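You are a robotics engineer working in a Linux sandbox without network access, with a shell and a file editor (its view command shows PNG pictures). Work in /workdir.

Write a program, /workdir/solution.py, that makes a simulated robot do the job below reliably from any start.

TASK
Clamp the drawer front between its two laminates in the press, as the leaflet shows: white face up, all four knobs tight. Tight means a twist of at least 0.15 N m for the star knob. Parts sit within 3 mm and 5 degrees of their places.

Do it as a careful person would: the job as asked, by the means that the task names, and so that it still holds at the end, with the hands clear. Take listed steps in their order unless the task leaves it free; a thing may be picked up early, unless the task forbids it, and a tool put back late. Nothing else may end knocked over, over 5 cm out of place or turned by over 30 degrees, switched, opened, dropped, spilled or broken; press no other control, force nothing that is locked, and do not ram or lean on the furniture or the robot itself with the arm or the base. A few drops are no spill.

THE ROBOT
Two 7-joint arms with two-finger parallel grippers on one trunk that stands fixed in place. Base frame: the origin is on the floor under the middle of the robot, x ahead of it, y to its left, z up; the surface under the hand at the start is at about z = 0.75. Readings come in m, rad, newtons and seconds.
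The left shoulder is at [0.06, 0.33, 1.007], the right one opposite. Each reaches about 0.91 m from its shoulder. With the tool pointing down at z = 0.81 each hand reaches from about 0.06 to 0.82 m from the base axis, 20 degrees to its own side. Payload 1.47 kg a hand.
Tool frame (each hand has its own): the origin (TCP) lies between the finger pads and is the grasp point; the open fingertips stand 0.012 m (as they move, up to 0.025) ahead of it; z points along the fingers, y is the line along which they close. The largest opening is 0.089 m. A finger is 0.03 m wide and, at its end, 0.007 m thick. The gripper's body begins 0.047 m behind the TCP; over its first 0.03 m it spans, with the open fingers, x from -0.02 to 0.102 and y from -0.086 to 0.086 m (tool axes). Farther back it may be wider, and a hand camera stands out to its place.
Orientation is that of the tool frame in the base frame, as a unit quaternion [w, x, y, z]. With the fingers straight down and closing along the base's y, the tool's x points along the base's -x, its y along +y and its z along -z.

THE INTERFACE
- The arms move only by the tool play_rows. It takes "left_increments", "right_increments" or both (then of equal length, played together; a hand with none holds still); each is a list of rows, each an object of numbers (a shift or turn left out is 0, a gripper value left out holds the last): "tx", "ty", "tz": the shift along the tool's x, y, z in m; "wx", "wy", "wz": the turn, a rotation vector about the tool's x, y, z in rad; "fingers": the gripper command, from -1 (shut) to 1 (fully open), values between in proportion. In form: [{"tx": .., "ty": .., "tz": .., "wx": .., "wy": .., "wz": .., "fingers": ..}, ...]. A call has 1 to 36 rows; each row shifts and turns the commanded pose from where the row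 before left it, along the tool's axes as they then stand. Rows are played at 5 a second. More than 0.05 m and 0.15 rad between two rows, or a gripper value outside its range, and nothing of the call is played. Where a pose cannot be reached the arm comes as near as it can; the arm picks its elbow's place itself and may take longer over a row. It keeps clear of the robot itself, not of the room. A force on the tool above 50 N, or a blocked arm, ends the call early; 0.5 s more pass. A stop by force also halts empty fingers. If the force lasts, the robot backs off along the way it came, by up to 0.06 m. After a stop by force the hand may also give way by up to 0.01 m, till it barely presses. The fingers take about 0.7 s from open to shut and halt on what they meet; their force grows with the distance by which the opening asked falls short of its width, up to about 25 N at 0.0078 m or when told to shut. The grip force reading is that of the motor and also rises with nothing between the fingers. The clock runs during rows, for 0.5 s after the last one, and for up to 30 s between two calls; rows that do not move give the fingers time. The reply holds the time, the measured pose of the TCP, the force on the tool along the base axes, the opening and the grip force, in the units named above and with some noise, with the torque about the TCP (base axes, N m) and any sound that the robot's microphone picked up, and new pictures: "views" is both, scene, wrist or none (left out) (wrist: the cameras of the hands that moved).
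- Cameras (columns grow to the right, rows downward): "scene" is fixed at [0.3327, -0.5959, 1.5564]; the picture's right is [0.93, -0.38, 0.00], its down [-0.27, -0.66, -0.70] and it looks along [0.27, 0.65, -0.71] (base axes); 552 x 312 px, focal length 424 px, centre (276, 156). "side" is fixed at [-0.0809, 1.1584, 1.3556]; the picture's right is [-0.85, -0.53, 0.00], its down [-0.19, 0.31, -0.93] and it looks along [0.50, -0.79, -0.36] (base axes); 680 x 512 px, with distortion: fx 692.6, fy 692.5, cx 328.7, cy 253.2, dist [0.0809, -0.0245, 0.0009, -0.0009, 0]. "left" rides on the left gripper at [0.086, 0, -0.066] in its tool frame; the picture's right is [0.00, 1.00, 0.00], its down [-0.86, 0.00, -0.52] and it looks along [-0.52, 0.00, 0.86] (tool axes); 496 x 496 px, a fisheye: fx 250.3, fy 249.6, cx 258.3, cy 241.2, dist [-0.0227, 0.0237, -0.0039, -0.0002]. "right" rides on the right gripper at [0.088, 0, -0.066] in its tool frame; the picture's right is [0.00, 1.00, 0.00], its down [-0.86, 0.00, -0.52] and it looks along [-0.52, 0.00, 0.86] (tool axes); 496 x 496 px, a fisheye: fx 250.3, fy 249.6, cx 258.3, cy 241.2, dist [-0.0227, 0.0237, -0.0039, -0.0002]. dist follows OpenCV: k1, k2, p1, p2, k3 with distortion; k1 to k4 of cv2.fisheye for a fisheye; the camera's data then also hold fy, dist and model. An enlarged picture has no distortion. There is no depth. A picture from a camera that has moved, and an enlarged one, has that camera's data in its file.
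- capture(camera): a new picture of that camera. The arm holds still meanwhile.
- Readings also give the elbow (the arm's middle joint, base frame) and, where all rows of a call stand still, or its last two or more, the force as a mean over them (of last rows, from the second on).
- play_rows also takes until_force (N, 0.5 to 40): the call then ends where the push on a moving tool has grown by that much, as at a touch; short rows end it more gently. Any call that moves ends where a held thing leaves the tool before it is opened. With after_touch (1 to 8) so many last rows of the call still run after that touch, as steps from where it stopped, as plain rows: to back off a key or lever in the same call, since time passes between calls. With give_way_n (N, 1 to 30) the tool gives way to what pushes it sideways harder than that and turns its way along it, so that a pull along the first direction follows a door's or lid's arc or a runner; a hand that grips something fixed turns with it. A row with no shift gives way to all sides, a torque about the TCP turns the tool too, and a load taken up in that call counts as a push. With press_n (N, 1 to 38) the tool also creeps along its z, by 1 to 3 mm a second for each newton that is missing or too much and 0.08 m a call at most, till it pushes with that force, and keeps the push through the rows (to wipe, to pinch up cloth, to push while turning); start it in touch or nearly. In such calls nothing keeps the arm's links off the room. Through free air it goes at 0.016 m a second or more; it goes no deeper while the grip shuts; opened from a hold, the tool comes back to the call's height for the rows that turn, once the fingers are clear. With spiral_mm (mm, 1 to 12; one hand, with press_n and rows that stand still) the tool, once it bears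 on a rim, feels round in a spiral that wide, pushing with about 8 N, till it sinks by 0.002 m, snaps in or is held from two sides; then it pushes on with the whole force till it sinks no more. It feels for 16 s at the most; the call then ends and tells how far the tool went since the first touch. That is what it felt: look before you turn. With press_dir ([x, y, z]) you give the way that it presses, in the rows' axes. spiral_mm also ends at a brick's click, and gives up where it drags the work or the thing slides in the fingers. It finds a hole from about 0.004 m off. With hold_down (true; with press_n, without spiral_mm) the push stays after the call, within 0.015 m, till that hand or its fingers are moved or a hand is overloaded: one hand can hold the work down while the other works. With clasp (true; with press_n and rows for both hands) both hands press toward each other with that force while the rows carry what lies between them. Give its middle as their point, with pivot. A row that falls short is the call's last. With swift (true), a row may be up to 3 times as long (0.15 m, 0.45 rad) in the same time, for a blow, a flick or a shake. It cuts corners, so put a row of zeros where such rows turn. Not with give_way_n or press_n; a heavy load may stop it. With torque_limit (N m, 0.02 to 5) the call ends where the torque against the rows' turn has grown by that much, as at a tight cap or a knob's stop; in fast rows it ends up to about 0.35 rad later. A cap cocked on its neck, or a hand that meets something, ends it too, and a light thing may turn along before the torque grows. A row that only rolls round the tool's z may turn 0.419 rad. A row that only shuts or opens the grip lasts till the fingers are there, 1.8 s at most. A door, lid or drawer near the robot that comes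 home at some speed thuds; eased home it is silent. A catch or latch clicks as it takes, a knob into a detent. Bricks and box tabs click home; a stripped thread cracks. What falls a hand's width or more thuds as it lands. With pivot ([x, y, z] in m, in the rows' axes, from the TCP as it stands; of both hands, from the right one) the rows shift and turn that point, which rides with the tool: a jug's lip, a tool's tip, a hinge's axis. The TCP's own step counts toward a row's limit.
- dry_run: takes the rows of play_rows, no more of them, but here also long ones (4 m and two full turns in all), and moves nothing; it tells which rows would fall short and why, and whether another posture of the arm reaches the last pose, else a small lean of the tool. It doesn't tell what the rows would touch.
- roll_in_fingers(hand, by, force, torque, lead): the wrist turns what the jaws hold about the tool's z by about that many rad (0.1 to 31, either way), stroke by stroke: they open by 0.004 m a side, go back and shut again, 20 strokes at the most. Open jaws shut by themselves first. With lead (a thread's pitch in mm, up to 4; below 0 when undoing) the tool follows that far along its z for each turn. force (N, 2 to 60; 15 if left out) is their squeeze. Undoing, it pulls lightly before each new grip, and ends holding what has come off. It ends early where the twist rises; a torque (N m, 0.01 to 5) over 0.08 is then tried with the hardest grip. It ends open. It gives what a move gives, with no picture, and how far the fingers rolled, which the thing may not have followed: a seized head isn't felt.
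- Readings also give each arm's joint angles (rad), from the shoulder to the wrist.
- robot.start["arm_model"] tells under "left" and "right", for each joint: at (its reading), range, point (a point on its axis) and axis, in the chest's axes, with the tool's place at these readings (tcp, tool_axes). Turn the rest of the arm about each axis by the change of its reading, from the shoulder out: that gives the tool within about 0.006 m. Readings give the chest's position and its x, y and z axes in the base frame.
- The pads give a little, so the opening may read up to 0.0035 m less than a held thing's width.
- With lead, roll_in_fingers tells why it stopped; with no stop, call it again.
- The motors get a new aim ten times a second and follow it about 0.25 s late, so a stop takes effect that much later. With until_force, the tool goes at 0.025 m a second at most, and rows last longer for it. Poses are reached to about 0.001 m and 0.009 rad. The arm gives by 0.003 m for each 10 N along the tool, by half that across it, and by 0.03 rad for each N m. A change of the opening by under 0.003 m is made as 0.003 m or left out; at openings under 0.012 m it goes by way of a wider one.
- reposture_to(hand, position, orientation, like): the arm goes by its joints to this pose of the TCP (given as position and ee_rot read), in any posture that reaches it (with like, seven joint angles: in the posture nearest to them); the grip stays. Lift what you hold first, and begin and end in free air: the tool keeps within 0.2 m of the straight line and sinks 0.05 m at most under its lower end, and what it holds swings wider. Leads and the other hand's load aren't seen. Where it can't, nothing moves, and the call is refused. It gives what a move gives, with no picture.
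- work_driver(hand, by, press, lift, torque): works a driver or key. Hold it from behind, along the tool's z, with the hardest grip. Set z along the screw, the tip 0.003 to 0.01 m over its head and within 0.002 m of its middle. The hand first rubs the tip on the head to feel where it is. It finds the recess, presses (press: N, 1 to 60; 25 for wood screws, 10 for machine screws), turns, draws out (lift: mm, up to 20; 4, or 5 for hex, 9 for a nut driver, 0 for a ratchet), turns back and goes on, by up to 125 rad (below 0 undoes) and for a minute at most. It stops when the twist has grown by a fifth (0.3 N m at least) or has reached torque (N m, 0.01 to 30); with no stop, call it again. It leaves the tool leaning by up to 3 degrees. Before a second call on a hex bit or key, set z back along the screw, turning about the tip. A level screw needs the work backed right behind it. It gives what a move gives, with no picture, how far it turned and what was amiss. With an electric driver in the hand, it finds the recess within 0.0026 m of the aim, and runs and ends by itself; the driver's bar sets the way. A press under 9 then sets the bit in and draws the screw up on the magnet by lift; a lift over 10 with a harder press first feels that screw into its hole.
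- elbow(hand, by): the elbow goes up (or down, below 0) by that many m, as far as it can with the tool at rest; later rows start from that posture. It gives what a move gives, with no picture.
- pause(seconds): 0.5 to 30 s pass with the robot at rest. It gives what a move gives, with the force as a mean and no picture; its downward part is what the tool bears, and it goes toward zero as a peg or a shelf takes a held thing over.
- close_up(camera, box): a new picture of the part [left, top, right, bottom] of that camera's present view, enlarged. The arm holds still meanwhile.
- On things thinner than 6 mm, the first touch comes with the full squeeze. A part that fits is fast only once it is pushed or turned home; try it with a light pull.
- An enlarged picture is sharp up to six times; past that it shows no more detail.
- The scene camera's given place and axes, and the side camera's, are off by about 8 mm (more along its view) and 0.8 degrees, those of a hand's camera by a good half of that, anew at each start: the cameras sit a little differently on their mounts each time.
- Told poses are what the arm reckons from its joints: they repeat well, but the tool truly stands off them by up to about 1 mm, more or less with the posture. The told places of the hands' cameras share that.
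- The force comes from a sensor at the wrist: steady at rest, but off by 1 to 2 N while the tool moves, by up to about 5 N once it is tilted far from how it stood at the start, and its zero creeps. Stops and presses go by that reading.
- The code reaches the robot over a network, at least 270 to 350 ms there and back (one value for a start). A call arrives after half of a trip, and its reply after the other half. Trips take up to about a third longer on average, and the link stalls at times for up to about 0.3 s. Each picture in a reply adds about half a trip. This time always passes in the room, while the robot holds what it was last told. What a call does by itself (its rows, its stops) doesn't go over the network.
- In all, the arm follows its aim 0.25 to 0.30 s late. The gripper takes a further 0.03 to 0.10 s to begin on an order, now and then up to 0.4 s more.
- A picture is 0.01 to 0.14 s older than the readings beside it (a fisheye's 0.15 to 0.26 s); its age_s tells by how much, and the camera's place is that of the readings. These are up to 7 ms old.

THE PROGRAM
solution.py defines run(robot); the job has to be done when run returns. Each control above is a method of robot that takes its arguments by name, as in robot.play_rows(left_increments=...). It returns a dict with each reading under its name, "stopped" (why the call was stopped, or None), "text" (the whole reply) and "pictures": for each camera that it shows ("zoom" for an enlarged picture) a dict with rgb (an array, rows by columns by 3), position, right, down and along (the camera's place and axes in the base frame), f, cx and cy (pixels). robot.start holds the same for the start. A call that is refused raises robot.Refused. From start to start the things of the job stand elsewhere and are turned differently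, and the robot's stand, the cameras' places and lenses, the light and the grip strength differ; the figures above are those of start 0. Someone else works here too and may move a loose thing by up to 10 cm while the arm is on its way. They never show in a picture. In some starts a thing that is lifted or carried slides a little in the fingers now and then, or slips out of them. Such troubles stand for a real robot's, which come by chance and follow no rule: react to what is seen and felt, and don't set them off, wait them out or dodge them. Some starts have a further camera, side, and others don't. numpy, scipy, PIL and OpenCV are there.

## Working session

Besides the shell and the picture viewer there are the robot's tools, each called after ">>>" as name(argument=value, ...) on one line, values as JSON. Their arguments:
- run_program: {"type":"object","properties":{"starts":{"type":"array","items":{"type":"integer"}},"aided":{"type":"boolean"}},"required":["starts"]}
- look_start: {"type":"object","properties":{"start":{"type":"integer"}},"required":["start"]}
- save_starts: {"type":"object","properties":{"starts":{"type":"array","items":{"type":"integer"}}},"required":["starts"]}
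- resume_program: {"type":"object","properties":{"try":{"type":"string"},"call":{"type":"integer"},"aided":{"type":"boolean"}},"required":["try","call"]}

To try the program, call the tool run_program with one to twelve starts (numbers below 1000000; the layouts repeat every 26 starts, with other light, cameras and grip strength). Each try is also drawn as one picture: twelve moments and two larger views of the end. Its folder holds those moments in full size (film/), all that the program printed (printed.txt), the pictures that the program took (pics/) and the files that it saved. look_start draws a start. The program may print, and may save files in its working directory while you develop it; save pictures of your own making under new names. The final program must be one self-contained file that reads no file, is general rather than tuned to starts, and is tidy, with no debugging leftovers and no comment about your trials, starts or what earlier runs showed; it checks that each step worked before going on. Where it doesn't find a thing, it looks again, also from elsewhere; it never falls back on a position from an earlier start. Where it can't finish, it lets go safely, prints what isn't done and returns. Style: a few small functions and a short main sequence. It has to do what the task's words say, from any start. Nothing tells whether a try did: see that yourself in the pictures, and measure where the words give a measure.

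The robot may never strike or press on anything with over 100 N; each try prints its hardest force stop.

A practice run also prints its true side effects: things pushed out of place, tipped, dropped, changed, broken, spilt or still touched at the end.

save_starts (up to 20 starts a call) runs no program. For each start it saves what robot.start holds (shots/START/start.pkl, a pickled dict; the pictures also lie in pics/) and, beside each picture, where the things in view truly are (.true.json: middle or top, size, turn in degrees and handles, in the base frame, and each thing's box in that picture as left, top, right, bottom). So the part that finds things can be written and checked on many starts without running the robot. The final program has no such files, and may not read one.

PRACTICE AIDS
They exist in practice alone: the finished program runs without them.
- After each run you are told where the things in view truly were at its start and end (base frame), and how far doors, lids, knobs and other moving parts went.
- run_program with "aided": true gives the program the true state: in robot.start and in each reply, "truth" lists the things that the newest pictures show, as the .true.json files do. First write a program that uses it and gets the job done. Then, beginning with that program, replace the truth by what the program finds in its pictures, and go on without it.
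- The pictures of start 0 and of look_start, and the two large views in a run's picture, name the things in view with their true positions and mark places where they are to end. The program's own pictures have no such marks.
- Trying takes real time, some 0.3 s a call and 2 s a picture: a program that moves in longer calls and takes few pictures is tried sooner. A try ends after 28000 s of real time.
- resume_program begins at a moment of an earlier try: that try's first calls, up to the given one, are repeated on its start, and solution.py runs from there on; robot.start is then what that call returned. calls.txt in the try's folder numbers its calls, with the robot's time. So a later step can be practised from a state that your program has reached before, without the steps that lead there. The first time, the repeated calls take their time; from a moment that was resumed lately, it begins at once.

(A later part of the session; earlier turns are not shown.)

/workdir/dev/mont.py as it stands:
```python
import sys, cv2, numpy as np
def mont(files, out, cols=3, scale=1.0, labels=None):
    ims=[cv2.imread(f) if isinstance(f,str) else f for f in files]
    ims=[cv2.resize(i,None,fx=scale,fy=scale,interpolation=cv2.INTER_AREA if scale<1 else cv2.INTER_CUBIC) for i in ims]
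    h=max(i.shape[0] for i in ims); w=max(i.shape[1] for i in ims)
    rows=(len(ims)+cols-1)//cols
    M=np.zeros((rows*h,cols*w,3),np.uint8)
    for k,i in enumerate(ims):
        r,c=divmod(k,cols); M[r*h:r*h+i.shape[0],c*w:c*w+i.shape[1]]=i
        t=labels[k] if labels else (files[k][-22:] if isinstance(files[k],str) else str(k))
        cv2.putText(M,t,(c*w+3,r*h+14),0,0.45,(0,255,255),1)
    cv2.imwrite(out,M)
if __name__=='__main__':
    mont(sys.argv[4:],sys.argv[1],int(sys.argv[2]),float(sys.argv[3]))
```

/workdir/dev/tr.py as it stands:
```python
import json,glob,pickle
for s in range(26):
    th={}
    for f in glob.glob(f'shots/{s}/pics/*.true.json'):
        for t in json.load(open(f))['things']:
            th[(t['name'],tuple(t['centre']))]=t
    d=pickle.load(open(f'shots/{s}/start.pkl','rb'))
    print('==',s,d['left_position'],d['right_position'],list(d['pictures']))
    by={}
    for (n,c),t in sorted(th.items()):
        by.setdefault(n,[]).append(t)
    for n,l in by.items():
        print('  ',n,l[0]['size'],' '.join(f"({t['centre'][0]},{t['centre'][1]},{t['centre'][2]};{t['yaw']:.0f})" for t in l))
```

View /workdir/v/m1.png

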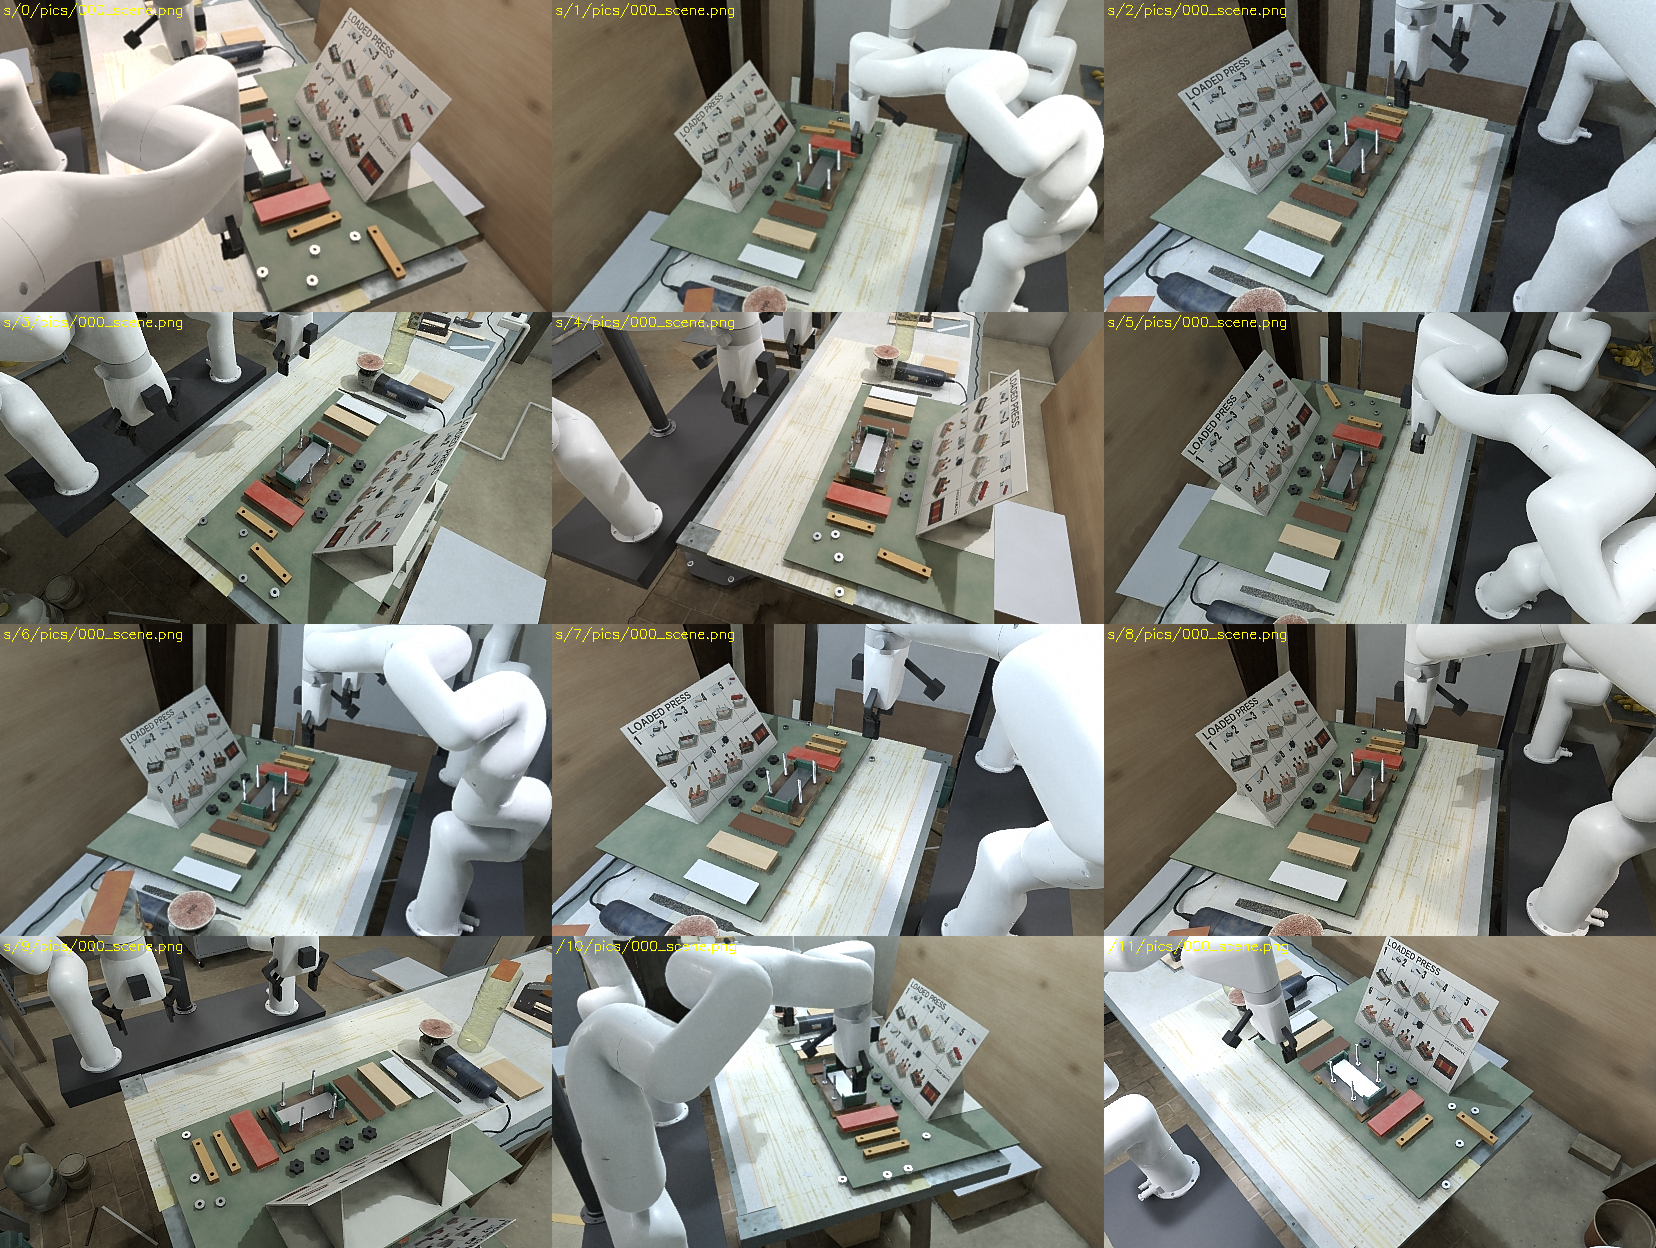

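```bash
cd /workdir; python3 dev/tr.py | tail -n +91 | grep -v -e chip | sed -e 's/\[0\.[0-9]*, 0\.[0-9]*, 0\.[0-9]*\] (/(/'; python3 -c "
import pickle
for s in range(26):
    d=pickle.load(open(f'shots/{s}/start.pkl','rb'))
    p=d['pictures']
    print(s,d['chest position'],d['arm_model']['left']['point'][0],[ (c,p[c]['rgb'].shape[:2],round(p[c]['f']),p[c].get('model')) for c in p], d['left_width'])
"
```

```text
== 9 [0.4328, 0.1631, 1.0498] [0.4221, -0.1898, 1.0678] ['scene', 'right', 'left', 'side']
   brown backing laminate (0.605,0.275,0.779;0)
   clamping bar (0.605,-0.171,0.777;0) (0.605,-0.117,0.777;0)
   laminate press (0.595,0.115,0.823;-90)
   plywood drawer front (0.605,0.361,0.785;0)
   red pressing block (0.605,-0.045,0.787;0)
   star knob (0.725,0.01,0.779;-90) (0.725,0.08,0.779;-90) (0.725,0.15,0.779;-90) (0.725,0.22,0.779;-90)
   steel spacer (0.51,-0.187,0.773;-141) (0.638,-0.208,0.773;173) (0.705,-0.22,0.773;-150) (0.72,-0.178,0.773;-87)
   white face laminate (0.605,0.447,0.779;0)
== 10 [0.4399, 0.2999, 1.025] [0.4896, -0.0852, 1.0427] ['scene', 'right', 'left', 'side']
   brown backing laminate (0.605,0.375,0.779;0)
   clamping bar (0.605,-0.071,0.777;0) (0.605,-0.017,0.777;0)
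   laminate press (0.595,0.215,0.823;-90)
   plywood drawer front (0.605,0.461,0.785;0)
   red pressing block (0.605,0.055,0.787;0)
   star knob (0.725,0.11,0.779;-90) (0.725,0.18,0.779;-90) (0.725,0.25,0.779;-90) (0.725,0.32,0.779;-90)
   steel spacer (0.464,-0.116,0.755;63) (0.568,-0.154,0.773;-65) (0.626,-0.152,0.773;167) (0.733,-0.057,0.773;128)
   white face laminate (0.605,0.547,0.779;0)
== 11 [0.3975, 0.237, 1.0701] [0.3895, -0.5578, 1.0754] ['scene', 'right', 'left', 'side']
   brown backing laminate (0.605,0.375,0.779;0)
   clamping bar (0.605,-0.017,0.777;0) (0.734,-0.128,0.777;-88)
   laminate press (0.595,0.215,0.823;-90)
   plywood drawer front (0.605,0.461,0.785;0)
   red pressing block (0.605,0.055,0.787;0)
   star knob (0.71,0.184,0.779;36) (0.725,0.11,0.779;-90) (0.725,0.25,0.779;-90) (0.725,0.32,0.779;-90)
   steel spacer (0.556,-0.178,0.755;29) (0.664,-0.127,0.773;-42) (0.742,-0.032,0.773;-139) (0.778,-0.087,0.773;-174)
   white face laminate (0.605,0.547,0.779;0)
== 12 [0.3733, 0.2748, 1.0801] [0.3818, -0.0877, 1.0884] ['scene', 'right', 'left', 'side']
   brown backing laminate (0.605,0.375,0.779;0)
   clamping bar (0.605,-0.017,0.777;0) (0.661,-0.088,0.777;6)
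   laminate press (0.595,0.215,0.823;-90)
   plywood drawer front (0.605,0.461,0.785;0)
   red pressing block (0.605,0.055,0.787;0)
   star knob (0.725,0.11,0.779;-90) (0.725,0.18,0.779;-90) (0.725,0.25,0.779;-90) (0.725,0.32,0.779;-90)
   steel spacer (0.516,-0.08,0.773;95) (0.621,-0.19,0.755;-36) (0.752,-0.068,0.773;-151) (0.797,-0.078,0.773;-44)
   white face laminate (0.605,0.547,0.779;0)
== 13 [0.4328, 0.1633, 1.0731] [0.3662, -0.1391, 1.0972] ['scene', 'right', 'left', 'side']
   brown backing laminate (0.605,0.275,0.779;0)
   clamping bar (0.605,-0.171,0.777;0) (0.605,-0.117,0.777;0)
   laminate press (0.595,0.115,0.823;-90)
   plywood drawer front (0.605,0.361,0.785;0)
   red pressing block (0.605,-0.045,0.787;0)
   star knob (0.725,0.01,0.779;-90) (0.725,0.08,0.779;-90) (0.725,0.15,0.779;-90) (0.725,0.22,0.779;-90)
   steel spacer (0.434,-0.267,0.755;7) (0.676,-0.286,0.755;-20) (0.736,-0.245,0.773;30) (0.749,-0.178,0.773;-64)
   white face laminate (0.605,0.447,0.779;0)
== 14 [0.4506, 0.1059, 1.0397] [0.4218, -0.3279, 1.0526] ['scene', 'right', 'left', 'side']
   brown backing laminate (0.605,0.175,0.779;0)
   clamping bar (0.605,-0.217,0.777;0) (0.641,-0.315,0.777;97)
   laminate press (0.595,0.015,0.823;-90)
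   plywood drawer front (0.605,0.261,0.785;0)
   red pressing block (0.605,-0.145,0.787;0)
   star knob (0.725,-0.09,0.779;-90) (0.725,-0.02,0.779;-90) (0.725,0.05,0.779;-90) (0.725,0.12,0.779;-90)
   steel spacer (0.507,-0.389,0.755;173) (0.727,-0.267,0.773;-81) (0.744,-0.308,0.773;109) (0.795,-0.274,0.773;-3)
   white face laminate (0.605,0.347,0.779;0)
== 15 [0.3683, 0.1322, 1.1185] [0.3633, -0.145, 1.1246] ['scene', 'right', 'left', 'side']
   brown backing laminate (0.605,0.275,0.779;0)
   clamping bar (0.605,-0.171,0.777;0) (0.605,-0.117,0.777;0)
   laminate press (0.595,0.115,0.823;-90)
   plywood drawer front (0.605,0.361,0.785;0)
   red pressing block (0.605,-0.045,0.787;0)
   star knob (0.725,0.01,0.779;-90) (0.725,0.08,0.779;-90) (0.725,0.15,0.779;-90) (0.725,0.22,0.779;-90)
   steel spacer (0.447,-0.19,0.755;21) (0.58,-0.23,0.773;-90) (0.711,-0.171,0.773;-31) (0.747,-0.213,0.773;77)
   white face laminate (0.605,0.447,0.779;0)
== 16 [0.4378, 0.1509, 1.0558] [0.557, -0.3024, 1.0194] ['scene', 'right', 'left', 'side']
   brown backing laminate (0.605,0.275,0.779;0)
   clamping bar (0.605,-0.117,0.777;0) (0.7,-0.169,0.777;16)
   laminate press (0.595,0.115,0.823;-90)
   plywood drawer front (0.605,0.361,0.785;0)
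   red pressing block (0.605,-0.045,0.787;0)
   star knob (0.725,0.01,0.779;-90) (0.725,0.08,0.779;-90) (0.725,0.15,0.779;-90) (0.725,0.22,0.779;-90)
   steel spacer (0.56,-0.285,0.755;-77) (0.574,-0.175,0.773;133) (0.738,-0.253,0.773;106) (0.779,-0.255,0.773;-112)
   white face laminate (0.605,0.447,0.779;0)
== 17 [0.3791, 0.0973, 1.0644] [0.4222, -0.2652, 1.051] ['scene', 'right', 'left', 'side']
   brown backing laminate (0.605,0.175,0.779;0)
   clamping bar (0.605,-0.271,0.777;0) (0.674,-0.208,0.777;6)
   laminate press (0.595,0.015,0.823;-90)
   plywood drawer front (0.605,0.261,0.785;0)
   red pressing block (0.605,-0.145,0.787;0)
   star knob (0.725,-0.09,0.779;-90) (0.725,-0.02,0.779;-90) (0.725,0.05,0.779;-90) (0.725,0.12,0.779;-90)
   steel spacer (0.46,-0.278,0.76;-73) (0.623,-0.342,0.773;-177) (0.712,-0.254,0.773;80) (0.768,-0.23,0.773;132)
   white face laminate (0.605,0.347,0.779;0)
== 18 [0.358, 0.158, 1.1099] [0.3619, -0.1501, 1.1201] ['scene', 'right', 'left', 'side']
   brown backing laminate (0.605,0.325,0.779;0)
   clamping bar (0.605,-0.067,0.777;0) (0.753,-0.124,0.777;-116)
   laminate press (0.595,0.165,0.823;-90)
   plywood drawer front (0.605,0.411,0.785;0)
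   red pressing block (0.605,0.005,0.787;0)
   star knob (0.725,0.06,0.779;-90) (0.725,0.13,0.779;-90) (0.725,0.2,0.779;-90) (0.725,0.27,0.779;-90)
   steel spacer (0.478,-0.228,0.755;-122) (0.589,-0.147,0.773;-95) (0.603,-0.106,0.773;102) (0.674,-0.11,0.773;-124)
   white face laminate (0.605,0.497,0.779;0)
== 19 [0.4659, 0.2337, 1.043] [0.3718, -0.1226, 1.1055] ['scene', 'right', 'left', 'side']
   brown backing laminate (0.605,0.275,0.779;0)
   clamping bar (0.605,-0.117,0.777;0) (0.631,-0.175,0.777;-3)
   laminate press (0.595,0.115,0.823;-90)
   plywood drawer front (0.605,0.361,0.785;0)
   red pressing block (0.605,-0.045,0.787;0)
   star knob (0.725,0.01,0.779;-90) (0.725,0.08,0.779;-90) (0.725,0.15,0.779;-90) (0.725,0.22,0.779;-90)
   steel spacer (0.446,-0.184,0.755;12) (0.728,-0.124,0.773;-136) (0.775,-0.237,0.773;107) (0.784,-0.148,0.773;-140)
   white face laminate (0.605,0.447,0.779;0)
== 20 [0.4316, 0.1677, 1.0694] [0.4178, -0.1985, 1.0758] ['scene', 'right', 'left', 'side']
   brown backing laminate (0.605,0.275,0.779;0)
   clamping bar (0.605,-0.117,0.777;0) (0.782,-0.227,0.777;131)
   laminate press (0.595,0.115,0.823;-90)
   plywood drawer front (0.605,0.361,0.785;0)
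   red pressing block (0.605,-0.045,0.787;0)
   star knob (0.725,0.01,0.779;-90) (0.725,0.08,0.779;-90) (0.725,0.15,0.779;-90) (0.725,0.22,0.779;-90)
   steel spacer (0.486,-0.249,0.773;27) (0.604,-0.195,0.773;33) (0.656,-0.213,0.773;32) (0.71,-0.131,0.773;-71)
   white face laminate (0.605,0.447,0.779;0)
== 21 [0.3592, 0.1562, 1.1182] [0.4349, -0.1568, 1.0229] ['scene', 'right', 'left', 'side']
   brown backing laminate (0.605,0.325,0.779;0)
   clamping bar (0.605,-0.067,0.777;0) (0.738,-0.094,0.777;-84)
   laminate press (0.595,0.165,0.823;-90)
   plywood drawer front (0.605,0.411,0.785;0)
   red pressing block (0.605,0.005,0.787;0)
   star knob (0.705,0.073,0.779;7) (0.725,0.13,0.779;-90) (0.725,0.2,0.779;-90) (0.725,0.27,0.779;-90)
   steel spacer (0.458,-0.196,0.755;-71) (0.599,-0.145,0.773;167) (0.656,-0.221,0.76;-9) (0.673,-0.203,0.773;-109)
   white face laminate (0.605,0.497,0.779;0)
== 22 [0.3318, 0.6241, 1.1108] [0.3567, -0.1613, 1.1203] ['scene', 'right', 'left', 'side']
   brown backing laminate (0.605,0.325,0.779;0)
   clamping bar (0.58,-0.185,0.777;74) (0.605,-0.067,0.777;0)
   glue spreader (0.575,0.805,1.021;-65)
   plywood drawer front (0.605,0.411,0.785;0)
   red pressing block (0.605,0.005,0.787;0)
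   star knob (0.72,0.185,0.779;-162) (0.725,0.06,0.779;-90) (0.725,0.13,0.779;-90) (0.725,0.27,0.779;-90)
   steel spacer (0.431,-0.199,0.755;121) (0.725,-0.154,0.773;-85) (0.784,-0.147,0.773;-164) (0.804,-0.075,0.773;138)
   used sanding disc (0.535,0.655,0.851;-90)
   white face laminate (0.605,0.497,0.779;0)
== 23 [0.435, 0.1569, 1.031] [0.3592, -0.156, 1.0962] ['scene', 'right', 'left', 'side']
   brown backing laminate (0.605,0.225,0.779;0)
   clamping bar (0.605,-0.221,0.777;0) (0.645,-0.162,0.777;-11)
   laminate press (0.595,0.065,0.823;-90)
   plywood drawer front (0.605,0.311,0.785;0)
   red pressing block (0.605,-0.095,0.787;0)
   star knob (0.725,-0.04,0.779;-90) (0.725,0.03,0.779;-90) (0.725,0.1,0.779;-90) (0.725,0.17,0.779;-90)
   steel spacer (0.485,-0.252,0.773;-54) (0.582,-0.3,0.773;-98) (0.708,-0.263,0.773;179) (0.777,-0.233,0.773;133)
   white face laminate (0.605,0.397,0.779;0)
== 24 [0.391, 0.2476, 1.0714] [0.379, -0.1026, 1.0781] ['scene', 'right', 'left', 'side']
   brown backing laminate (0.605,0.375,0.779;0)
   clamping bar (0.605,-0.017,0.777;0) (0.8,-0.058,0.777;4)
   laminate press (0.595,0.215,0.823;-90)
   plywood drawer front (0.605,0.461,0.785;0)
   red pressing block (0.605,0.055,0.787;0)
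   star knob (0.725,0.11,0.779;-90) (0.725,0.18,0.779;-90) (0.725,0.25,0.779;-90) (0.725,0.32,0.779;-90)
   steel spacer (0.502,-0.181,0.755;39) (0.708,-0.103,0.773;-135) (0.75,-0.156,0.773;-55) (0.758,-0.109,0.773;152)
   white face laminate (0.605,0.547,0.779;0)
== 25 [0.3537, 0.1678, 1.1089] [0.356, -0.1642, 1.1212] ['scene', 'right', 'left', 'side']
   brown backing laminate (0.605,0.275,0.779;0)
   clamping bar (0.605,-0.117,0.777;0) (0.759,-0.223,0.777;108)
   laminate press (0.595,0.115,0.823;-90)
   plywood drawer front (0.605,0.361,0.785;0)
   red pressing block (0.605,-0.045,0.787;0)
   star knob (0.725,0.01,0.779;-90) (0.725,0.08,0.779;-90) (0.725,0.15,0.779;-90) (0.725,0.22,0.779;-90)
   steel spacer (0.425,-0.163,0.755;158) (0.615,-0.224,0.773;-125) (0.693,-0.176,0.773;149) (0.721,-0.125,0.773;38)
   white face laminate (0.605,0.447,0.779;0)
0 [-0.0001, -0.0001, 1.007] [0.06, 0.33, 0.0] [('scene', (312, 552), 424, None), ('right', (496, 496), 250, 'fisheye'), ('left', (496, 496), 250, 'fisheye'), ('side', (512, 680), 693, 'radial')] 0.0888
1 [-0.0001, -0.0, 1.0071] [0.06, 0.33, 0.0] [('scene', (312, 552), 429, None), ('right', (496, 496), 250, 'fisheye'), ('left', (496, 496), 250, 'fisheye'), ('side', (512, 680), 693, 'radial')] 0.0888
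2 [0.0001, -0.0001, 1.007] [0.06, 0.33, 0.0] [('scene', (312, 552), 350, None), ('right', (496, 496), 250, 'fisheye'), ('left', (496, 496), 250, 'fisheye'), ('side', (512, 680), 693, 'radial')] 0.0888
3 [0.0001, -0.0, 1.0071] [0.06, 0.33, 0.0] [('scene', (312, 552), 333, None), ('right', (496, 496), 250, 'fisheye'), ('left', (496, 496), 250, 'fisheye'), ('side', (512, 680), 693, 'radial')] 0.0888
4 [0.0, -0.0001, 1.007] [0.06, 0.33, 0.0] [('scene', (312, 552), 331, None), ('right', (496, 496), 250, 'fisheye'), ('left', (496, 496), 250, 'fisheye'), ('side', (512, 680), 627, 'radial')] 0.0888
5 [-0.0001, -0.0, 1.0068] [0.06, 0.33, 0.0] [('scene', (312, 552), 334, None), ('right', (496, 496), 250, 'fisheye'), ('left', (496, 496), 250, 'fisheye'), ('side', (512, 680), 555, 'radial')] 0.0888
6 [0.0001, -0.0001, 1.0069] [0.06, 0.33, 0.0] [('scene', (312, 552), 429, None), ('right', (496, 496), 250, 'fisheye'), ('left', (496, 496), 250, 'fisheye'), ('side', (512, 680), 693, 'radial')] 0.0888
7 [0.0001, 0.0001, 1.007] [0.06, 0.33, 0.0] [('scene', (312, 552), 350, None), ('right', (496, 496), 250, 'fisheye'), ('left', (496, 496), 250, 'fisheye'), ('side', (512, 680), 589, 'radial')] 0.0889
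8 [-0.0001, -0.0001, 1.007] [0.06, 0.33, 0.0] [('scene', (312, 552), 330, None), ('right', (496, 496), 250, 'fisheye'), ('left', (496, 496), 250, 'fisheye'), ('side', (512, 680), 693, 'radial')] 0.0888
9 [-0.0002, 0.0001, 1.007] [0.06, 0.33, 0.0] [('scene', (312, 552), 364, None), ('right', (496, 496), 250, 'fisheye'), ('left', (496, 496), 250, 'fisheye'), ('side', (512, 680), 693, 'radial')] 0.0887
10 [0.0, 0.0001, 1.007] [0.06, 0.33, 0.0] [('scene', (312, 552), 429, None), ('right', (496, 496), 250, 'fisheye'), ('left', (496, 496), 250, 'fisheye'), ('side', (512, 680), 666, 'radial')] 0.0888
11 [0.0, 0.0001, 1.0069] [0.06, 0.33, 0.0] [('scene', (312, 552), 429, None), ('right', (496, 496), 250, 'fisheye'), ('left', (496, 496), 250, 'fisheye'), ('side', (512, 680), 693, 'radial')] 0.0888
12 [0.0, -0.0001, 1.0068] [0.06, 0.33, 0.0] [('scene', (312, 552), 369, None), ('right', (496, 496), 250, 'fisheye'), ('left', (496, 496), 250, 'fisheye'), ('side', (512, 680), 693, 'radial')] 0.0889
13 [-0.0001, -0.0001, 1.0068] [0.06, 0.33, 0.0] [('scene', (312, 552), 335, None), ('right', (496, 496), 250, 'fisheye'), ('left', (496, 496), 250, 'fisheye'), ('side', (512, 680), 693, 'radial')] 0.0888
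14 [-0.0001, -0.0001, 1.0071] [0.06, 0.33, 0.0] [('scene', (312, 552), 429, None), ('right', (496, 496), 250, 'fisheye'), ('left', (496, 496), 250, 'fisheye'), ('side', (512, 680), 693, 'radial')] 0.0889
15 [0.0, -0.0001, 1.0071] [0.06, 0.33, 0.0] [('scene', (312, 552), 429, None), ('right', (496, 496), 250, 'fisheye'), ('left', (496, 496), 250, 'fisheye'), ('side', (512, 680), 636, 'radial')] 0.0887
16 [0.0001, -0.0, 1.007] [0.06, 0.33, 0.0] [('scene', (312, 552), 348, None), ('right', (496, 496), 250, 'fisheye'), ('left', (496, 496), 250, 'fisheye'), ('side', (512, 680), 693, 'radial')] 0.0888
17 [-0.0001, 0.0001, 1.0071] [0.06, 0.33, 0.0] [('scene', (312, 552), 351, None), ('right', (496, 496), 250, 'fisheye'), ('left', (496, 496), 250, 'fisheye'), ('side', (512, 680), 693, 'radial')] 0.0889
18 [0.0, -0.0001, 1.0068] [0.06, 0.33, 0.0] [('scene', (312, 552), 369, None), ('right', (496, 496), 250, 'fisheye'), ('left', (496, 496), 250, 'fisheye'), ('side', (512, 680), 607, 'radial')] 0.0888
19 [-0.0001, -0.0001, 1.007] [0.06, 0.33, 0.0] [('scene', (312, 552), 405, None), ('right', (496, 496), 250, 'fisheye'), ('left', (496, 496), 250, 'fisheye'), ('side', (512, 680), 693, 'radial')] 0.0888
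20 [0.0001, -0.0, 1.007] [0.06, 0.33, 0.0] [('scene', (312, 552), 359, None), ('right', (496, 496), 250, 'fisheye'), ('left', (496, 496), 250, 'fisheye'), ('side', (512, 680), 652, 'radial')] 0.0888
21 [0.0001, -0.0002, 1.007] [0.06, 0.33, 0.0] [('scene', (312, 552), 338, None), ('right', (496, 496), 250, 'fisheye'), ('left', (496, 496), 250, 'fisheye'), ('side', (512, 680), 610, 'radial')] 0.0888
22 [-0.0, 0.0, 1.0069] [0.06, 0.33, 0.0] [('scene', (312, 552), 352, None), ('right', (496, 496), 250, 'fisheye'), ('left', (496, 496), 250, 'fisheye'), ('side', (512, 680), 693, 'radial')] 0.0888
23 [0.0001, 0.0001, 1.0071] [0.06, 0.33, 0.0] [('scene', (312, 552), 429, None), ('right', (496, 496), 250, 'fisheye'), ('left', (496, 496), 250, 'fisheye'), ('side', (512, 680), 693, 'radial')] 0.0889
24 [0.0, 0.0001, 1.007] [0.06, 0.33, 0.0] [('scene', (312, 552), 335, None), ('right', (496, 496), 250, 'fisheye'), ('left', (496, 496), 250, 'fisheye'), ('side', (512, 680), 640, 'radial')] 0.089
25 [0.0002, 0.0, 1.0071] [0.06, 0.33, 0.0] [('scene', (312, 552), 429, None), ('right', (496, 496), 250, 'fisheye'), ('left', (496, 496), 250, 'fisheye'), ('side', (512, 680), 579, 'radial')] 0.0887
```

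```bash
cd /workdir; cat > solution.py <<'E'
import numpy as np, cv2
def run(robot):
    r=robot.close_up(camera='side', box=[100,125,310,320])
    print(r['text']); print({k:v for k,v in r['pictures']['zoom'].items() if k!='rgb'}, r['pictures']['zoom']['rgb'].shape)
    r=robot.close_up(camera='scene', box=[290,0,460,200])
    r=robot.close_up(camera='left', box=[120,200,280,340])
    r=robot.close_up(camera='side', box=[260,225,390,330])
    print(r.keys())
    r=robot.dry_run(left_increments=[{'tx':-0.2},{'tx':-0.1},{'tx':-0.1},{'tx':-0.1}])
    print(r)
E
```

```text
(no output)
```

>>> run_program(starts=[0])

```text
start 0: the program ran to its end; ended at 2 s after 5 calls; force stops 0; side effects: none; picture: runs/003_start0/film.png
truly, at the start (base frame, m): brown backing laminate middle [0.605, 0.275, 0.779], turned 0.0 degrees; plywood drawer front middle [0.605, 0.361, 0.785], turned 0.0 degrees; white face laminate middle [0.605, 0.447, 0.779], turned 0.0 degrees; red pressing block middle [0.605, -0.045, 0.787], turned 0.0 degrees; clamping bar middle [0.63, -0.114, 0.777], turned -177.0 degrees; clamping bar middle [0.741, -0.228, 0.777], turned -92.0 degrees; steel spacer middle [0.484, -0.178, 0.773], turned -32.0 degrees; steel spacer middle [0.605, -0.169, 0.773], turned -76.0 degrees; steel spacer middle [0.57, -0.231, 0.773], turned -142.0 degrees; steel spacer middle [0.701, -0.17, 0.773], turned 70.0 degrees; star knob middle [0.725, 0.22, 0.779], turned -90.0 degrees; star knob middle [0.725, 0.15, 0.779], turned -90.0 degrees; star knob middle [0.725, 0.08, 0.779], turned -90.0 degrees; star knob middle [0.725, 0.01, 0.779], turned -90.0 degrees; laminate chip middle [0.39, -0.165, 0.751], turned -30.0 degrees; laminate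 press middle [0.595, 0.115, 0.823], turned -90.0 degrees
truly, at the end (base frame, m): brown backing laminate middle [0.605, 0.275, 0.779], turned 0.0 degrees; plywood drawer front middle [0.605, 0.361, 0.785], turned 0.0 degrees; white face laminate middle [0.605, 0.447, 0.779], turned 0.0 degrees; red pressing block middle [0.605, -0.045, 0.787], turned 0.0 degrees; clamping bar middle [0.63, -0.114, 0.777], turned -177.0 degrees; clamping bar middle [0.741, -0.228, 0.777], turned -92.0 degrees; steel spacer middle [0.484, -0.178, 0.773], turned -32.0 degrees; steel spacer middle [0.605, -0.169, 0.773], turned -76.0 degrees; steel spacer middle [0.57, -0.231, 0.773], turned -142.0 degrees; steel spacer middle [0.701, -0.17, 0.773], turned 70.0 degrees; star knob middle [0.725, 0.22, 0.779], turned -90.0 degrees; star knob middle [0.725, 0.15, 0.779], turned -90.0 degrees; star knob middle [0.725, 0.08, 0.779], turned -90.0 degrees; star knob middle [0.725, 0.01, 0.779], turned -90.0 degrees; laminate chip middle [0.39, -0.165, 0.751], turned -30.0 degrees; laminate press middle [0.595, 0.115, 0.823], turned -90.0 degrees
2.64 times; it has an f, cx and cy of its own
{'position': array([-0.0809,  1.1584,  1.3556]), 'right': array([-0.8454, -0.5341,  0.    ]), 'down': array([-0.1944,  0.3077, -0.9314]), 'along': array([ 0.4975, -0.7874, -0.364 ]), 'f': 1826.0, 'cx': 663.1, 'cy': 337.1, 'age_s': 0.098} (513, 680, 3)
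dict_keys(['stopped', 'text', '4.89 times; it has an f, cx and cy of its own', 'pictures'])
{'stopped': None, 'text': 'left hand would fall short: row 2, 3, 4 (row 2: the arm is stretched; short by 0.039 m and 0.0 rad; no clear posture reaches the last pose from here)', 'left hand would fall short': 'row 2, 3, 4 (row 2: the arm is stretched; short by 0.039 m and 0.0 rad; no clear posture reaches the last pose from here)', 'pictures': {}}
```

```bash
cd /workdir; ls -R runs/003_start0 | head -40; cat runs/003_start0/calls.txt
```

```text
runs/003_start0:
calls.txt
film
film.png
pics
printed.txt
solution.py

runs/003_start0/film:
00_0s.png
01_0s.png
02_0s.png
03_0s.png
04_0s.png
05_0s.png
06_2s.png
07_2s.png
08_2s.png
09_2s.png
10_2s.png
11_2s.png

runs/003_start0/pics:
000_left.json
000_left.png
000_right.json
000_right.png
000_scene.json
000_scene.png
000_side.json
000_side.png
001_zoom.json
001_zoom.png
002_zoom.json
002_zoom.png
003_zoom.json
003_zoom.png
004_zoom.json
004_zoom.png
1 0.2 s close_up
2 0.7 s close_up
3 1.1 s close_up
4 1.6 s close_up
5 2.1 s dry_run
```

View /workdir/runs/003_start0/pics/001_zoom.png

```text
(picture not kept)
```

View /workdir/runs/003_start0/pics/003_zoom.png

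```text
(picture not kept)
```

View /workdir/runs/003_start0/pics/004_zoom.png

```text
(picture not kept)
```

```bash
cd /workdir; cat > dev/base.py <<'E'
import numpy as np, cv2, pickle
from scipy.spatial.transform import Rotation as Rot
DOWN=np.diag([-1.,1,-1])
def orient(yaw=0,tilt=0,az=0):
    """yaw about vertical; then lean the fingers by tilt toward azimuth az (deg)"""
    a=np.radians(az); ax=np.array([np.sin(a),-np.cos(a),0])
    return Rot.from_rotvec(ax*np.radians(tilt)).as_matrix()@Rot.from_euler('z',yaw,degrees=True).as_matrix()@DOWN
class Arm:
    def __init__(s,robot,side):
        s.r=robot; s.side=side; s.upd(robot.start)
    def upd(s,r):
        s.last=r
        s.p=np.array(r[s.side+'_position']); q=r[s.side+'_ee_rot']; s.R=Rot.from_quat([*q[1:],q[0]]).as_matrix()
        s.w=r[s.side+'_width']; s.f=np.array(r[s.side+'_force']); s.q=np.array(r[s.side+'_joint angles'])
        return r
    def rows(s,rows,**k):
        return s.upd(s.r.play_rows(**{s.side+'_increments':rows},**k))
    def path(s,p,R=None,step=0.04,turn=0.14,fingers=None):
        R=s.R if R is None else R
        d=np.array(p)-s.p; w=Rot.from_matrix(s.R.T@R).as_rotvec()
        n=int(max(1,np.ceil(np.linalg.norm(d)/step),np.ceil(np.linalg.norm(w)/turn)))
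        rows=[]
        for i in range(n):
            Ri=s.R@Rot.from_rotvec(w*i/n).as_matrix()
            row=dict(zip(('tx','ty','tz','wx','wy','wz'),map(float,[*(Ri.T@d/n),*(w/n)])))
            if fingers is not None: row['fingers']=fingers
            rows.append(row)
        return rows
    def go(s,p,R=None,step=0.04,turn=0.14,fingers=None,**k):
        R=s.R if R is None else R
        r=s.rows(s.path(p,R,step,turn,fingers),**k)
        print(s.side,'go',np.round(p,4),'err mm',np.round((s.p-p)*1000,1),'rot',np.round(Rot.from_matrix(R.T@s.R).as_rotvec(),3),'q',s.q,'F',s.f,'w',s.w,r['stopped'])
        return r
    def grip(s,w,**k):
        r=s.rows([{'fingers':float(np.clip(w/0.089*2-1,-1,1))}],**k)
        print(s.side,'grip',w,s.w,r[s.side+'_grasp_force'],s.p,s.f)
        return r
    def zoom(s,box):
        return s.r.close_up(camera=s.side,box=box)['pictures']['zoom']
    def cap(s):
        return s.r.capture(camera=s.side)['pictures'][s.side]
E
cat > dev/e1.py <<'E'
def run(robot):
    L=Arm(robot,'left'); Rr=Arm(robot,'right')
    print(robot.start['truth'])
    L.go([0.60,0.115,0.98],orient(0)); print(L.last['text'])
    p=L.cap(); z=L.zoom([158,60,358,260]); print({k:v for k,v in z.items() if k!='rgb'}); print({k:v for k,v in p.items() if k!='rgb'})
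    L.go([0.66,0.115,0.95],orient(0)); L.cap(); L.zoom([108,10,408,310])
    L.go([0.60,0.115,0.95],orient(90)); L.cap(); L.zoom([108,10,408,310])
    L.go([0.60,0.30,0.95],orient(0)); 
    L.go([0.55,0.33,0.87],orient(0)); L.cap(); L.zoom([108,100,408,400])
    Rr.go([0.66,-0.17,0.90],orient(0)); Rr.cap(); Rr.zoom([108,10,408,310])
    Rr.go([0.50,-0.07,0.83],orient(0)); Rr.cap(); Rr.zoom([108,150,408,450])
    for w in (0.07,0.056,0.038,0.022,0.0):
        Rr.grip(w); Rr.cap()
E
cat dev/base.py dev/e1.py > solution.py
```

```text
(no output)
```

>>> run_program(starts=[0], aided=true)

```text
start 0: the program ran to its end; ended at 32 s after 29 calls; force stops 0; side effects: none; picture: runs/004_start0/film.png
truly, at the start (base frame, m): brown backing laminate middle [0.605, 0.275, 0.779], turned 0.0 degrees; plywood drawer front middle [0.605, 0.361, 0.785], turned 0.0 degrees; white face laminate middle [0.605, 0.447, 0.779], turned 0.0 degrees; red pressing block middle [0.605, -0.045, 0.787], turned 0.0 degrees; clamping bar middle [0.63, -0.114, 0.777], turned -177.0 degrees; clamping bar middle [0.741, -0.228, 0.777], turned -92.0 degrees; steel spacer middle [0.484, -0.178, 0.773], turned -32.0 degrees; steel spacer middle [0.605, -0.169, 0.773], turned -76.0 degrees; steel spacer middle [0.57, -0.231, 0.773], turned -142.0 degrees; steel spacer middle [0.701, -0.17, 0.773], turned 70.0 degrees; star knob middle [0.725, 0.22, 0.779], turned -90.0 degrees; star knob middle [0.725, 0.15, 0.779], turned -90.0 degrees; star knob middle [0.725, 0.08, 0.779], turned -90.0 degrees; star knob middle [0.725, 0.01, 0.779], turned -90.0 degrees; laminate chip middle [0.39, -0.165, 0.751], turned -30.0 degrees; laminate press middle [0.595, 0.115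, 0.823], turned -90.0 degrees
truly, at the end (base frame, m): brown backing laminate middle [0.605, 0.275, 0.779], turned 0.0 degrees; plywood drawer front middle [0.605, 0.361, 0.785], turned 0.0 degrees; white face laminate middle [0.605, 0.447, 0.779], turned 0.0 degrees; red pressing block middle [0.605, -0.045, 0.787], turned 0.0 degrees; clamping bar middle [0.63, -0.114, 0.777], turned -177.0 degrees; clamping bar middle [0.741, -0.228, 0.777], turned -92.0 degrees; steel spacer middle [0.484, -0.178, 0.773], turned -32.0 degrees; steel spacer middle [0.605, -0.169, 0.773], turned -76.0 degrees; steel spacer middle [0.57, -0.231, 0.773], turned -142.0 degrees; steel spacer middle [0.701, -0.17, 0.773], turned 70.0 degrees; star knob middle [0.725, 0.22, 0.779], turned -90.0 degrees; star knob middle [0.725, 0.15, 0.779], turned -90.0 degrees; star knob middle [0.725, 0.08, 0.779], turned -90.0 degrees; star knob middle [0.725, 0.01, 0.779], turned -90.0 degrees; laminate chip middle [0.39, -0.165, 0.751], turned -30.0 degrees; laminate press middle [0.595, 0.115, 0.823], turned -90.0 degrees
-0.01, 0.01, 0.0]
left_width: 0.0888
left_grasp_force: 0.2
left_joint angles: [1.045, 0.515, -0.876, 1.504, 0.401, 1.311, -3.011]
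left_elbow: [0.1819, 0.1999, 1.245]
right_position: [0.4117, -0.2123, 1.0191]
right_ee_rot: [0.0, 0.001, 1.0, 0.0]
right_force: [-0.1, 0.2, 0.0]
right_ft_torque: [-0.02, -0.01, 0.01]
right_width: 0.0888
right_grasp_force: 0.2
right_joint angles: [1.374, -0.597, -0.84, 2.229, -0.442, 1.36, -2.412]
right_elbow: [0.0718, -0.4711, 1.269]
left joints allow a turn about the tool's z of: [0.0, -6.283]
chest position: [0.0, -0.0001, 1.007]
chest axes: [[1.0, -0.0001, 0.0], [0.0001, 1.0, 0.0], [0.0, 0.0, 1.0]]
{'position': array([0.5142, 0.1146, 1.0455]), 'right': array([-1.2e-03,  1.0e+00, -1.0e-04]), 'down': array([0.8558, 0.0011, 0.5174]), 'along': array([ 5.174e-01,  5.000e-04, -8.558e-01]), 'f': 467.3, 'cx': 248.6, 'cy': 454.6, 'age_s': 0.23}
{'position': array([0.5142, 0.1145, 1.0455]), 'right': array([-0.0011,  1.    , -0.    ]), 'down': array([0.8559, 0.001 , 0.5172]), 'along': array([ 5.172e-01,  5.000e-04, -8.559e-01]), 'f': 250.3, 'cx': 258.3, 'cy': 241.2, 'fy': 249.6, 'dist': array([-0.0227,  0.0237, -0.0039, -0.0002]), 'model': 'fisheye', 'age_s': 0.248}
left go [0.66  0.115 0.95 ] err mm [-0.9 -0.3  1.6] rot [0. 0. 0.] q [ 0.841  0.745 -0.805  1.222  0.52   1.379 -3.061] F [ 0.  -0.1  0.1] w 0.0888 None
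left go [0.6   0.115 0.95 ] err mm [0.6 0.6 0.1] rot [-0.001 -0.001 -0.003] q [ 1.201  0.684 -1.134  1.543  0.63   1.325 -1.574] F [ 0.4 -0.3 -0.3] w 0.0888 None
left go [0.6  0.3  0.95] err mm [ 0.3 -1.4 -0.8] rot [0.002 0.    0.002] q [-0.07   0.253  0.141  1.778 -0.038  1.112 -3.058] F [0.1 0.  0.2] w 0.0888 None
left go [0.55 0.33 0.87] err mm [ 0.2  1.1 -0.2] rot [ 0.    -0.002  0.   ] q [-0.41   0.204  0.424  2.107 -0.11   0.852 -3.065] F [ 0.2 -0.2  0.3] w 0.0888 None
right go [ 0.66 -0.17  0.9 ] err mm [ 0.5  0.9 -0.2] rot [0.    0.002 0.   ] q [ 2.78  -0.78  -2.225  1.408 -0.627  1.258 -2.534] F [ 0.1  0.2 -0.4] w 0.0888 None
right go [ 0.5  -0.07  0.83] err mm [ 0.1 -0.7  0.4] rot [ 0.002 -0.002  0.002] q [ 2.735 -0.567 -2.114  2.023 -0.628  0.906 -2.175] F [-0.3  0.  -0.2] w 0.0888 None
right grip 0.07 0.07 0.0 [ 0.5    -0.0707  0.8304] [0.1 0.2 0. ]
right grip 0.056 0.056 0.0 [ 0.5    -0.0707  0.8304] [-0.1  0.1  0.1]
right grip 0.038 0.038 0.0 [ 0.5    -0.0707  0.8304] [0. 0. 0.]
right grip 0.022 0.022 0.1 [ 0.5    -0.0707  0.8304] [-0.1  0.1 -0.1]
right grip 0.0 0.0 20.1 [ 0.5    -0.0707  0.8304] [0.  0.1 0.1]
```

```bash
cd /workdir; head -c 5000 runs/004_start0/printed.txt; cat runs/004_start0/calls.txt; ls runs/004_start0/pics | grep png; cd runs/004_start0/pics; python3 ../../../dev/mont.py ../../../v/m1.png 3 1 $(ls *.png | grep -v ^000 | head -12)
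```

```text
[{'name': 'brown backing laminate', 'centre': [0.605, 0.275, 0.779], 'size': [0.17, 0.056, 0.002], 'yaw': 0.0, 'tilt': 0, 'foot_top_z': [0.778, 0.779]}, {'name': 'plywood drawer front', 'centre': [0.605, 0.361, 0.785], 'size': [0.17, 0.056, 0.015], 'yaw': 0.0, 'tilt': 0, 'foot_top_z': [0.778, 0.793]}, {'name': 'white face laminate', 'centre': [0.605, 0.447, 0.779], 'size': [0.17, 0.056, 0.002], 'yaw': 0.0, 'tilt': 0, 'foot_top_z': [0.778, 0.779]}, {'name': 'red pressing block', 'centre': [0.605, -0.045, 0.787], 'size': [0.17, 0.056, 0.018], 'yaw': 0.0, 'tilt': 0, 'foot_top_z': [0.778, 0.796]}, {'name': 'clamping bar', 'centre': [0.63, -0.114, 0.777], 'size': [0.126, 0.022, 0.018], 'yaw': -177.0, 'tilt': 0, 'foot_top_z': [0.768, 0.786]}, {'name': 'clamping bar', 'centre': [0.741, -0.228, 0.777], 'size': [0.126, 0.022, 0.018], 'yaw': -92.0, 'tilt': 0, 'foot_top_z': [0.768, 0.786]}, {'name': 'steel spacer', 'centre': [0.484, -0.178, 0.773], 'size': [0.022, 0.022, 0.01], 'yaw': -32.0, 'tilt': 0, 'foot_top_z': [0.768, 0.778]}, {'name': 'steel spacer', 'centre': [0.605, -0.169, 0.773], 'size': [0.022, 0.022, 0.01], 'yaw': -76.0, 'tilt': 0, 'foot_top_z': [0.768, 0.778]}, {'name': 'steel spacer', 'centre': [0.57, -0.231, 0.773], 'size': [0.022, 0.022, 0.01], 'yaw': -142.0, 'tilt': 0, 'foot_top_z': [0.768, 0.778]}, {'name': 'steel spacer', 'centre': [0.701, -0.17, 0.773], 'size': [0.022, 0.022, 0.01], 'yaw': 70.0, 'tilt': 0, 'foot_top_z': [0.768, 0.778]}, {'name': 'star knob', 'centre': [0.725, 0.22, 0.779], 'size': [0.038, 0.038, 0.022], 'yaw': -90.0, 'tilt': 0, 'foot_top_z': [0.768, 0.79]}, {'name': 'star knob', 'centre': [0.725, 0.15, 0.779], 'size': [0.038, 0.038, 0.022], 'yaw': -90.0, 'tilt': 0, 'foot_top_z': [0.768, 0.79]}, {'name': 'star knob', 'centre': [0.725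, 0.08, 0.779], 'size': [0.038, 0.038, 0.022], 'yaw': -90.0, 'tilt': 0, 'foot_top_z': [0.768, 0.79]}, {'name': 'star knob', 'centre': [0.725, 0.01, 0.779], 'size': [0.038, 0.038, 0.022], 'yaw': -90.0, 'tilt': 0, 'foot_top_z': [0.768, 0.79]}, {'name': 'laminate chip', 'centre': [0.39, -0.165, 0.751], 'size': [0.025, 0.01, 0.001], 'yaw': -30.0, 'tilt': 0, 'foot_top_z': [0.75, 0.751]}, {'name': 'laminate press', 'centre': [0.595, 0.115, 0.823], 'size': [0.2, 0.132, 0.11], 'yaw': -90.0, 'tilt': 0, 'foot_top_z': [0.768, 0.878]}]
left go [0.6   0.115 0.98 ] err mm [-0.2 -0.4 -0.7] rot [0. 0. 0.] q [ 1.045  0.515 -0.876  1.504  0.401  1.311 -3.011] F [ 0.   0.1 -0.6] w 0.0888 None
t: 1.9
left_position: [0.5998, 0.1146, 0.9793]
left_ee_rot: [0.0, 0.0, 1.0, 0.0]
left_force: [0.0, 0.1, -0.6]
left_ft_torque: [-0.01, 0.01, 0.0]
left_width: 0.0888
left_grasp_force: 0.2
left_joint angles: [1.045, 0.515, -0.876, 1.504, 0.401, 1.311, -3.011]
left_elbow: [0.1819, 0.1999, 1.245]
right_position: [0.4117, -0.2123, 1.0191]
right_ee_rot: [0.0, 0.001, 1.0, 0.0]
right_force: [-0.1, 0.2, 0.0]
right_ft_torque: [-0.02, -0.01, 0.01]
right_width: 0.0888
right_grasp_force: 0.2
right_joint angles: [1.374, -0.597, -0.84, 2.229, -0.442, 1.36, -2.412]
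right_elbow: [0.0718, -0.4711, 1.269]
left joints allow a turn about the tool's z of: [0.0, -6.283]
chest position: [0.0, -0.0001, 1.007]
chest axes: [[1.0, -0.0001, 0.0], [0.0001, 1.0, 0.0], [0.0, 0.0, 1.0]]
{'position': array([0.5142, 0.1146, 1.0455]), 'right': array([-1.2e-03,  1.0e+00, -1.0e-04]), 'down': array([0.8558, 0.0011, 0.5174]), 'along': array([ 5.174e-01,  5.000e-04, -8.558e-01]), 'f': 467.3, 'cx': 248.6, 'cy': 454.6, 'age_s': 0.23}
{'position': array([0.5142, 0.1145, 1.0455]), 'right': array([-0.0011,  1.    , -0.    ]), 'down': array([0.8559, 0.001 , 0.5172]), 'along': array([ 5.172e-01,  5.000e-04, -8.559e-01]), 'f': 250.3, 'cx': 258.3, 'cy': 241.2, 'fy': 249.6, 'dist': array([-0.0227,  0.0237, -0.0039, -0.0002]), 'model': 'fisheye', 'age_s': 0.248}
left go [0.66  0.115 0.95 ] err mm [-0.9 -0.3  1.6] rot [0. 0. 0.] q [ 0.841  0.745 -0.805  1.222  0.52   1.379 -3.061] F [ 0.  -0.1  0.1] w 0.0888 None
left go [0.6   0.115 0.95 ] err mm [0.6 0.6 0.1] rot [-0.001 -0.001 -0.003] q [ 1.201  0.684 -1.134  1.543  0.63   1.325 -1.574] F [ 0.4 -0.3 -0.3] w 0.0888 None
left go [0.6  0.3  0.95] err mm [ 0.3 -1.4 -0.8] rot [0.002 0.    0.002] q [-0.07   0.253  0.141  1.778 -0.038  1.112 -3.058] F [0.1 0.  0.2] w 0.0888 None
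left go [0.55 0.33 0.87] err mm [ 0.2  1.1 -0.2] rot [ 0.    -0.002  0.   ] q [-0.41   0.204  0.424  2.107 -0.11   0.852 -3.065] F [ 0.2 -0.2  0.3] w 0.0888 None
right go [ 0.66 -0.17  0.9 ] err mm [ 0.5  0.9 -0.2] rot [0.    0.002 0.   ] q [ 2.78  -0.78  -2.225  1.408 -0.627  1.258 -2.534] F [ 0.1  0.2 -0.4] w 0.0888 None
right go [ 0.5  -0.07  0.83] err mm [ 0.1 -0.7  0.4] rot [ 0.002 -0.002  0.002] q [ 2.735 -0.567 -2.114  2.023 -0.628  0.906 -2.175] F [-0.3  0.  -0.2] w 0.0888 None
right grip 0.07 0.07 0.0 [ 0.5    -0.0707  0.8304] [0.1 0.2 0. ]
right grip 0.056 0.056 0.0 [ 0.5    -0.0707  0.8304] [-0.1  0.1  0.1]
right grip 0.038 0.038 0.0 [ 0.5    -0.0707  0.8304] [0. 0. 0.]
right grip 0.022 0.022 0.1 [ 0.5   1 1.9 s play_rows
2 2.2 s capture
3 2.6 s close_up
4 4.8 s play_rows
5 5.1 s capture
6 5.5 s close_up
7 9.0 s play_rows
8 9.3 s capture
9 9.8 s close_up
10 14.1 s play_rows
11 16.3 s play_rows
12 16.6 s capture
13 17.1 s close_up
14 19.7 s play_rows
15 20.1 s capture
16 20.5 s close_up
17 22.7 s play_rows
18 23.0 s capture
19 23.5 s close_up
20 25.0 s play_rows
21 25.3 s capture
22 26.7 s play_rows
23 27.0 s capture
24 28.4 s play_rows
25 28.7 s capture
26 30.1 s play_rows
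27 30.4 s capture
28 31.8 s play_rows
29 32.0 s capture
000_left.png
000_right.png
000_scene.png
000_side.png
002_left.png
003_zoom.png
005_left.png
007_zoom.png
009_left.png
010_zoom.png
014_left.png
015_zoom.png
018_right.png
019_zoom.png
021_right.png
022_zoom.png
025_right.png
027_right.png
029_right.png
032_right.png
034_right.png
```

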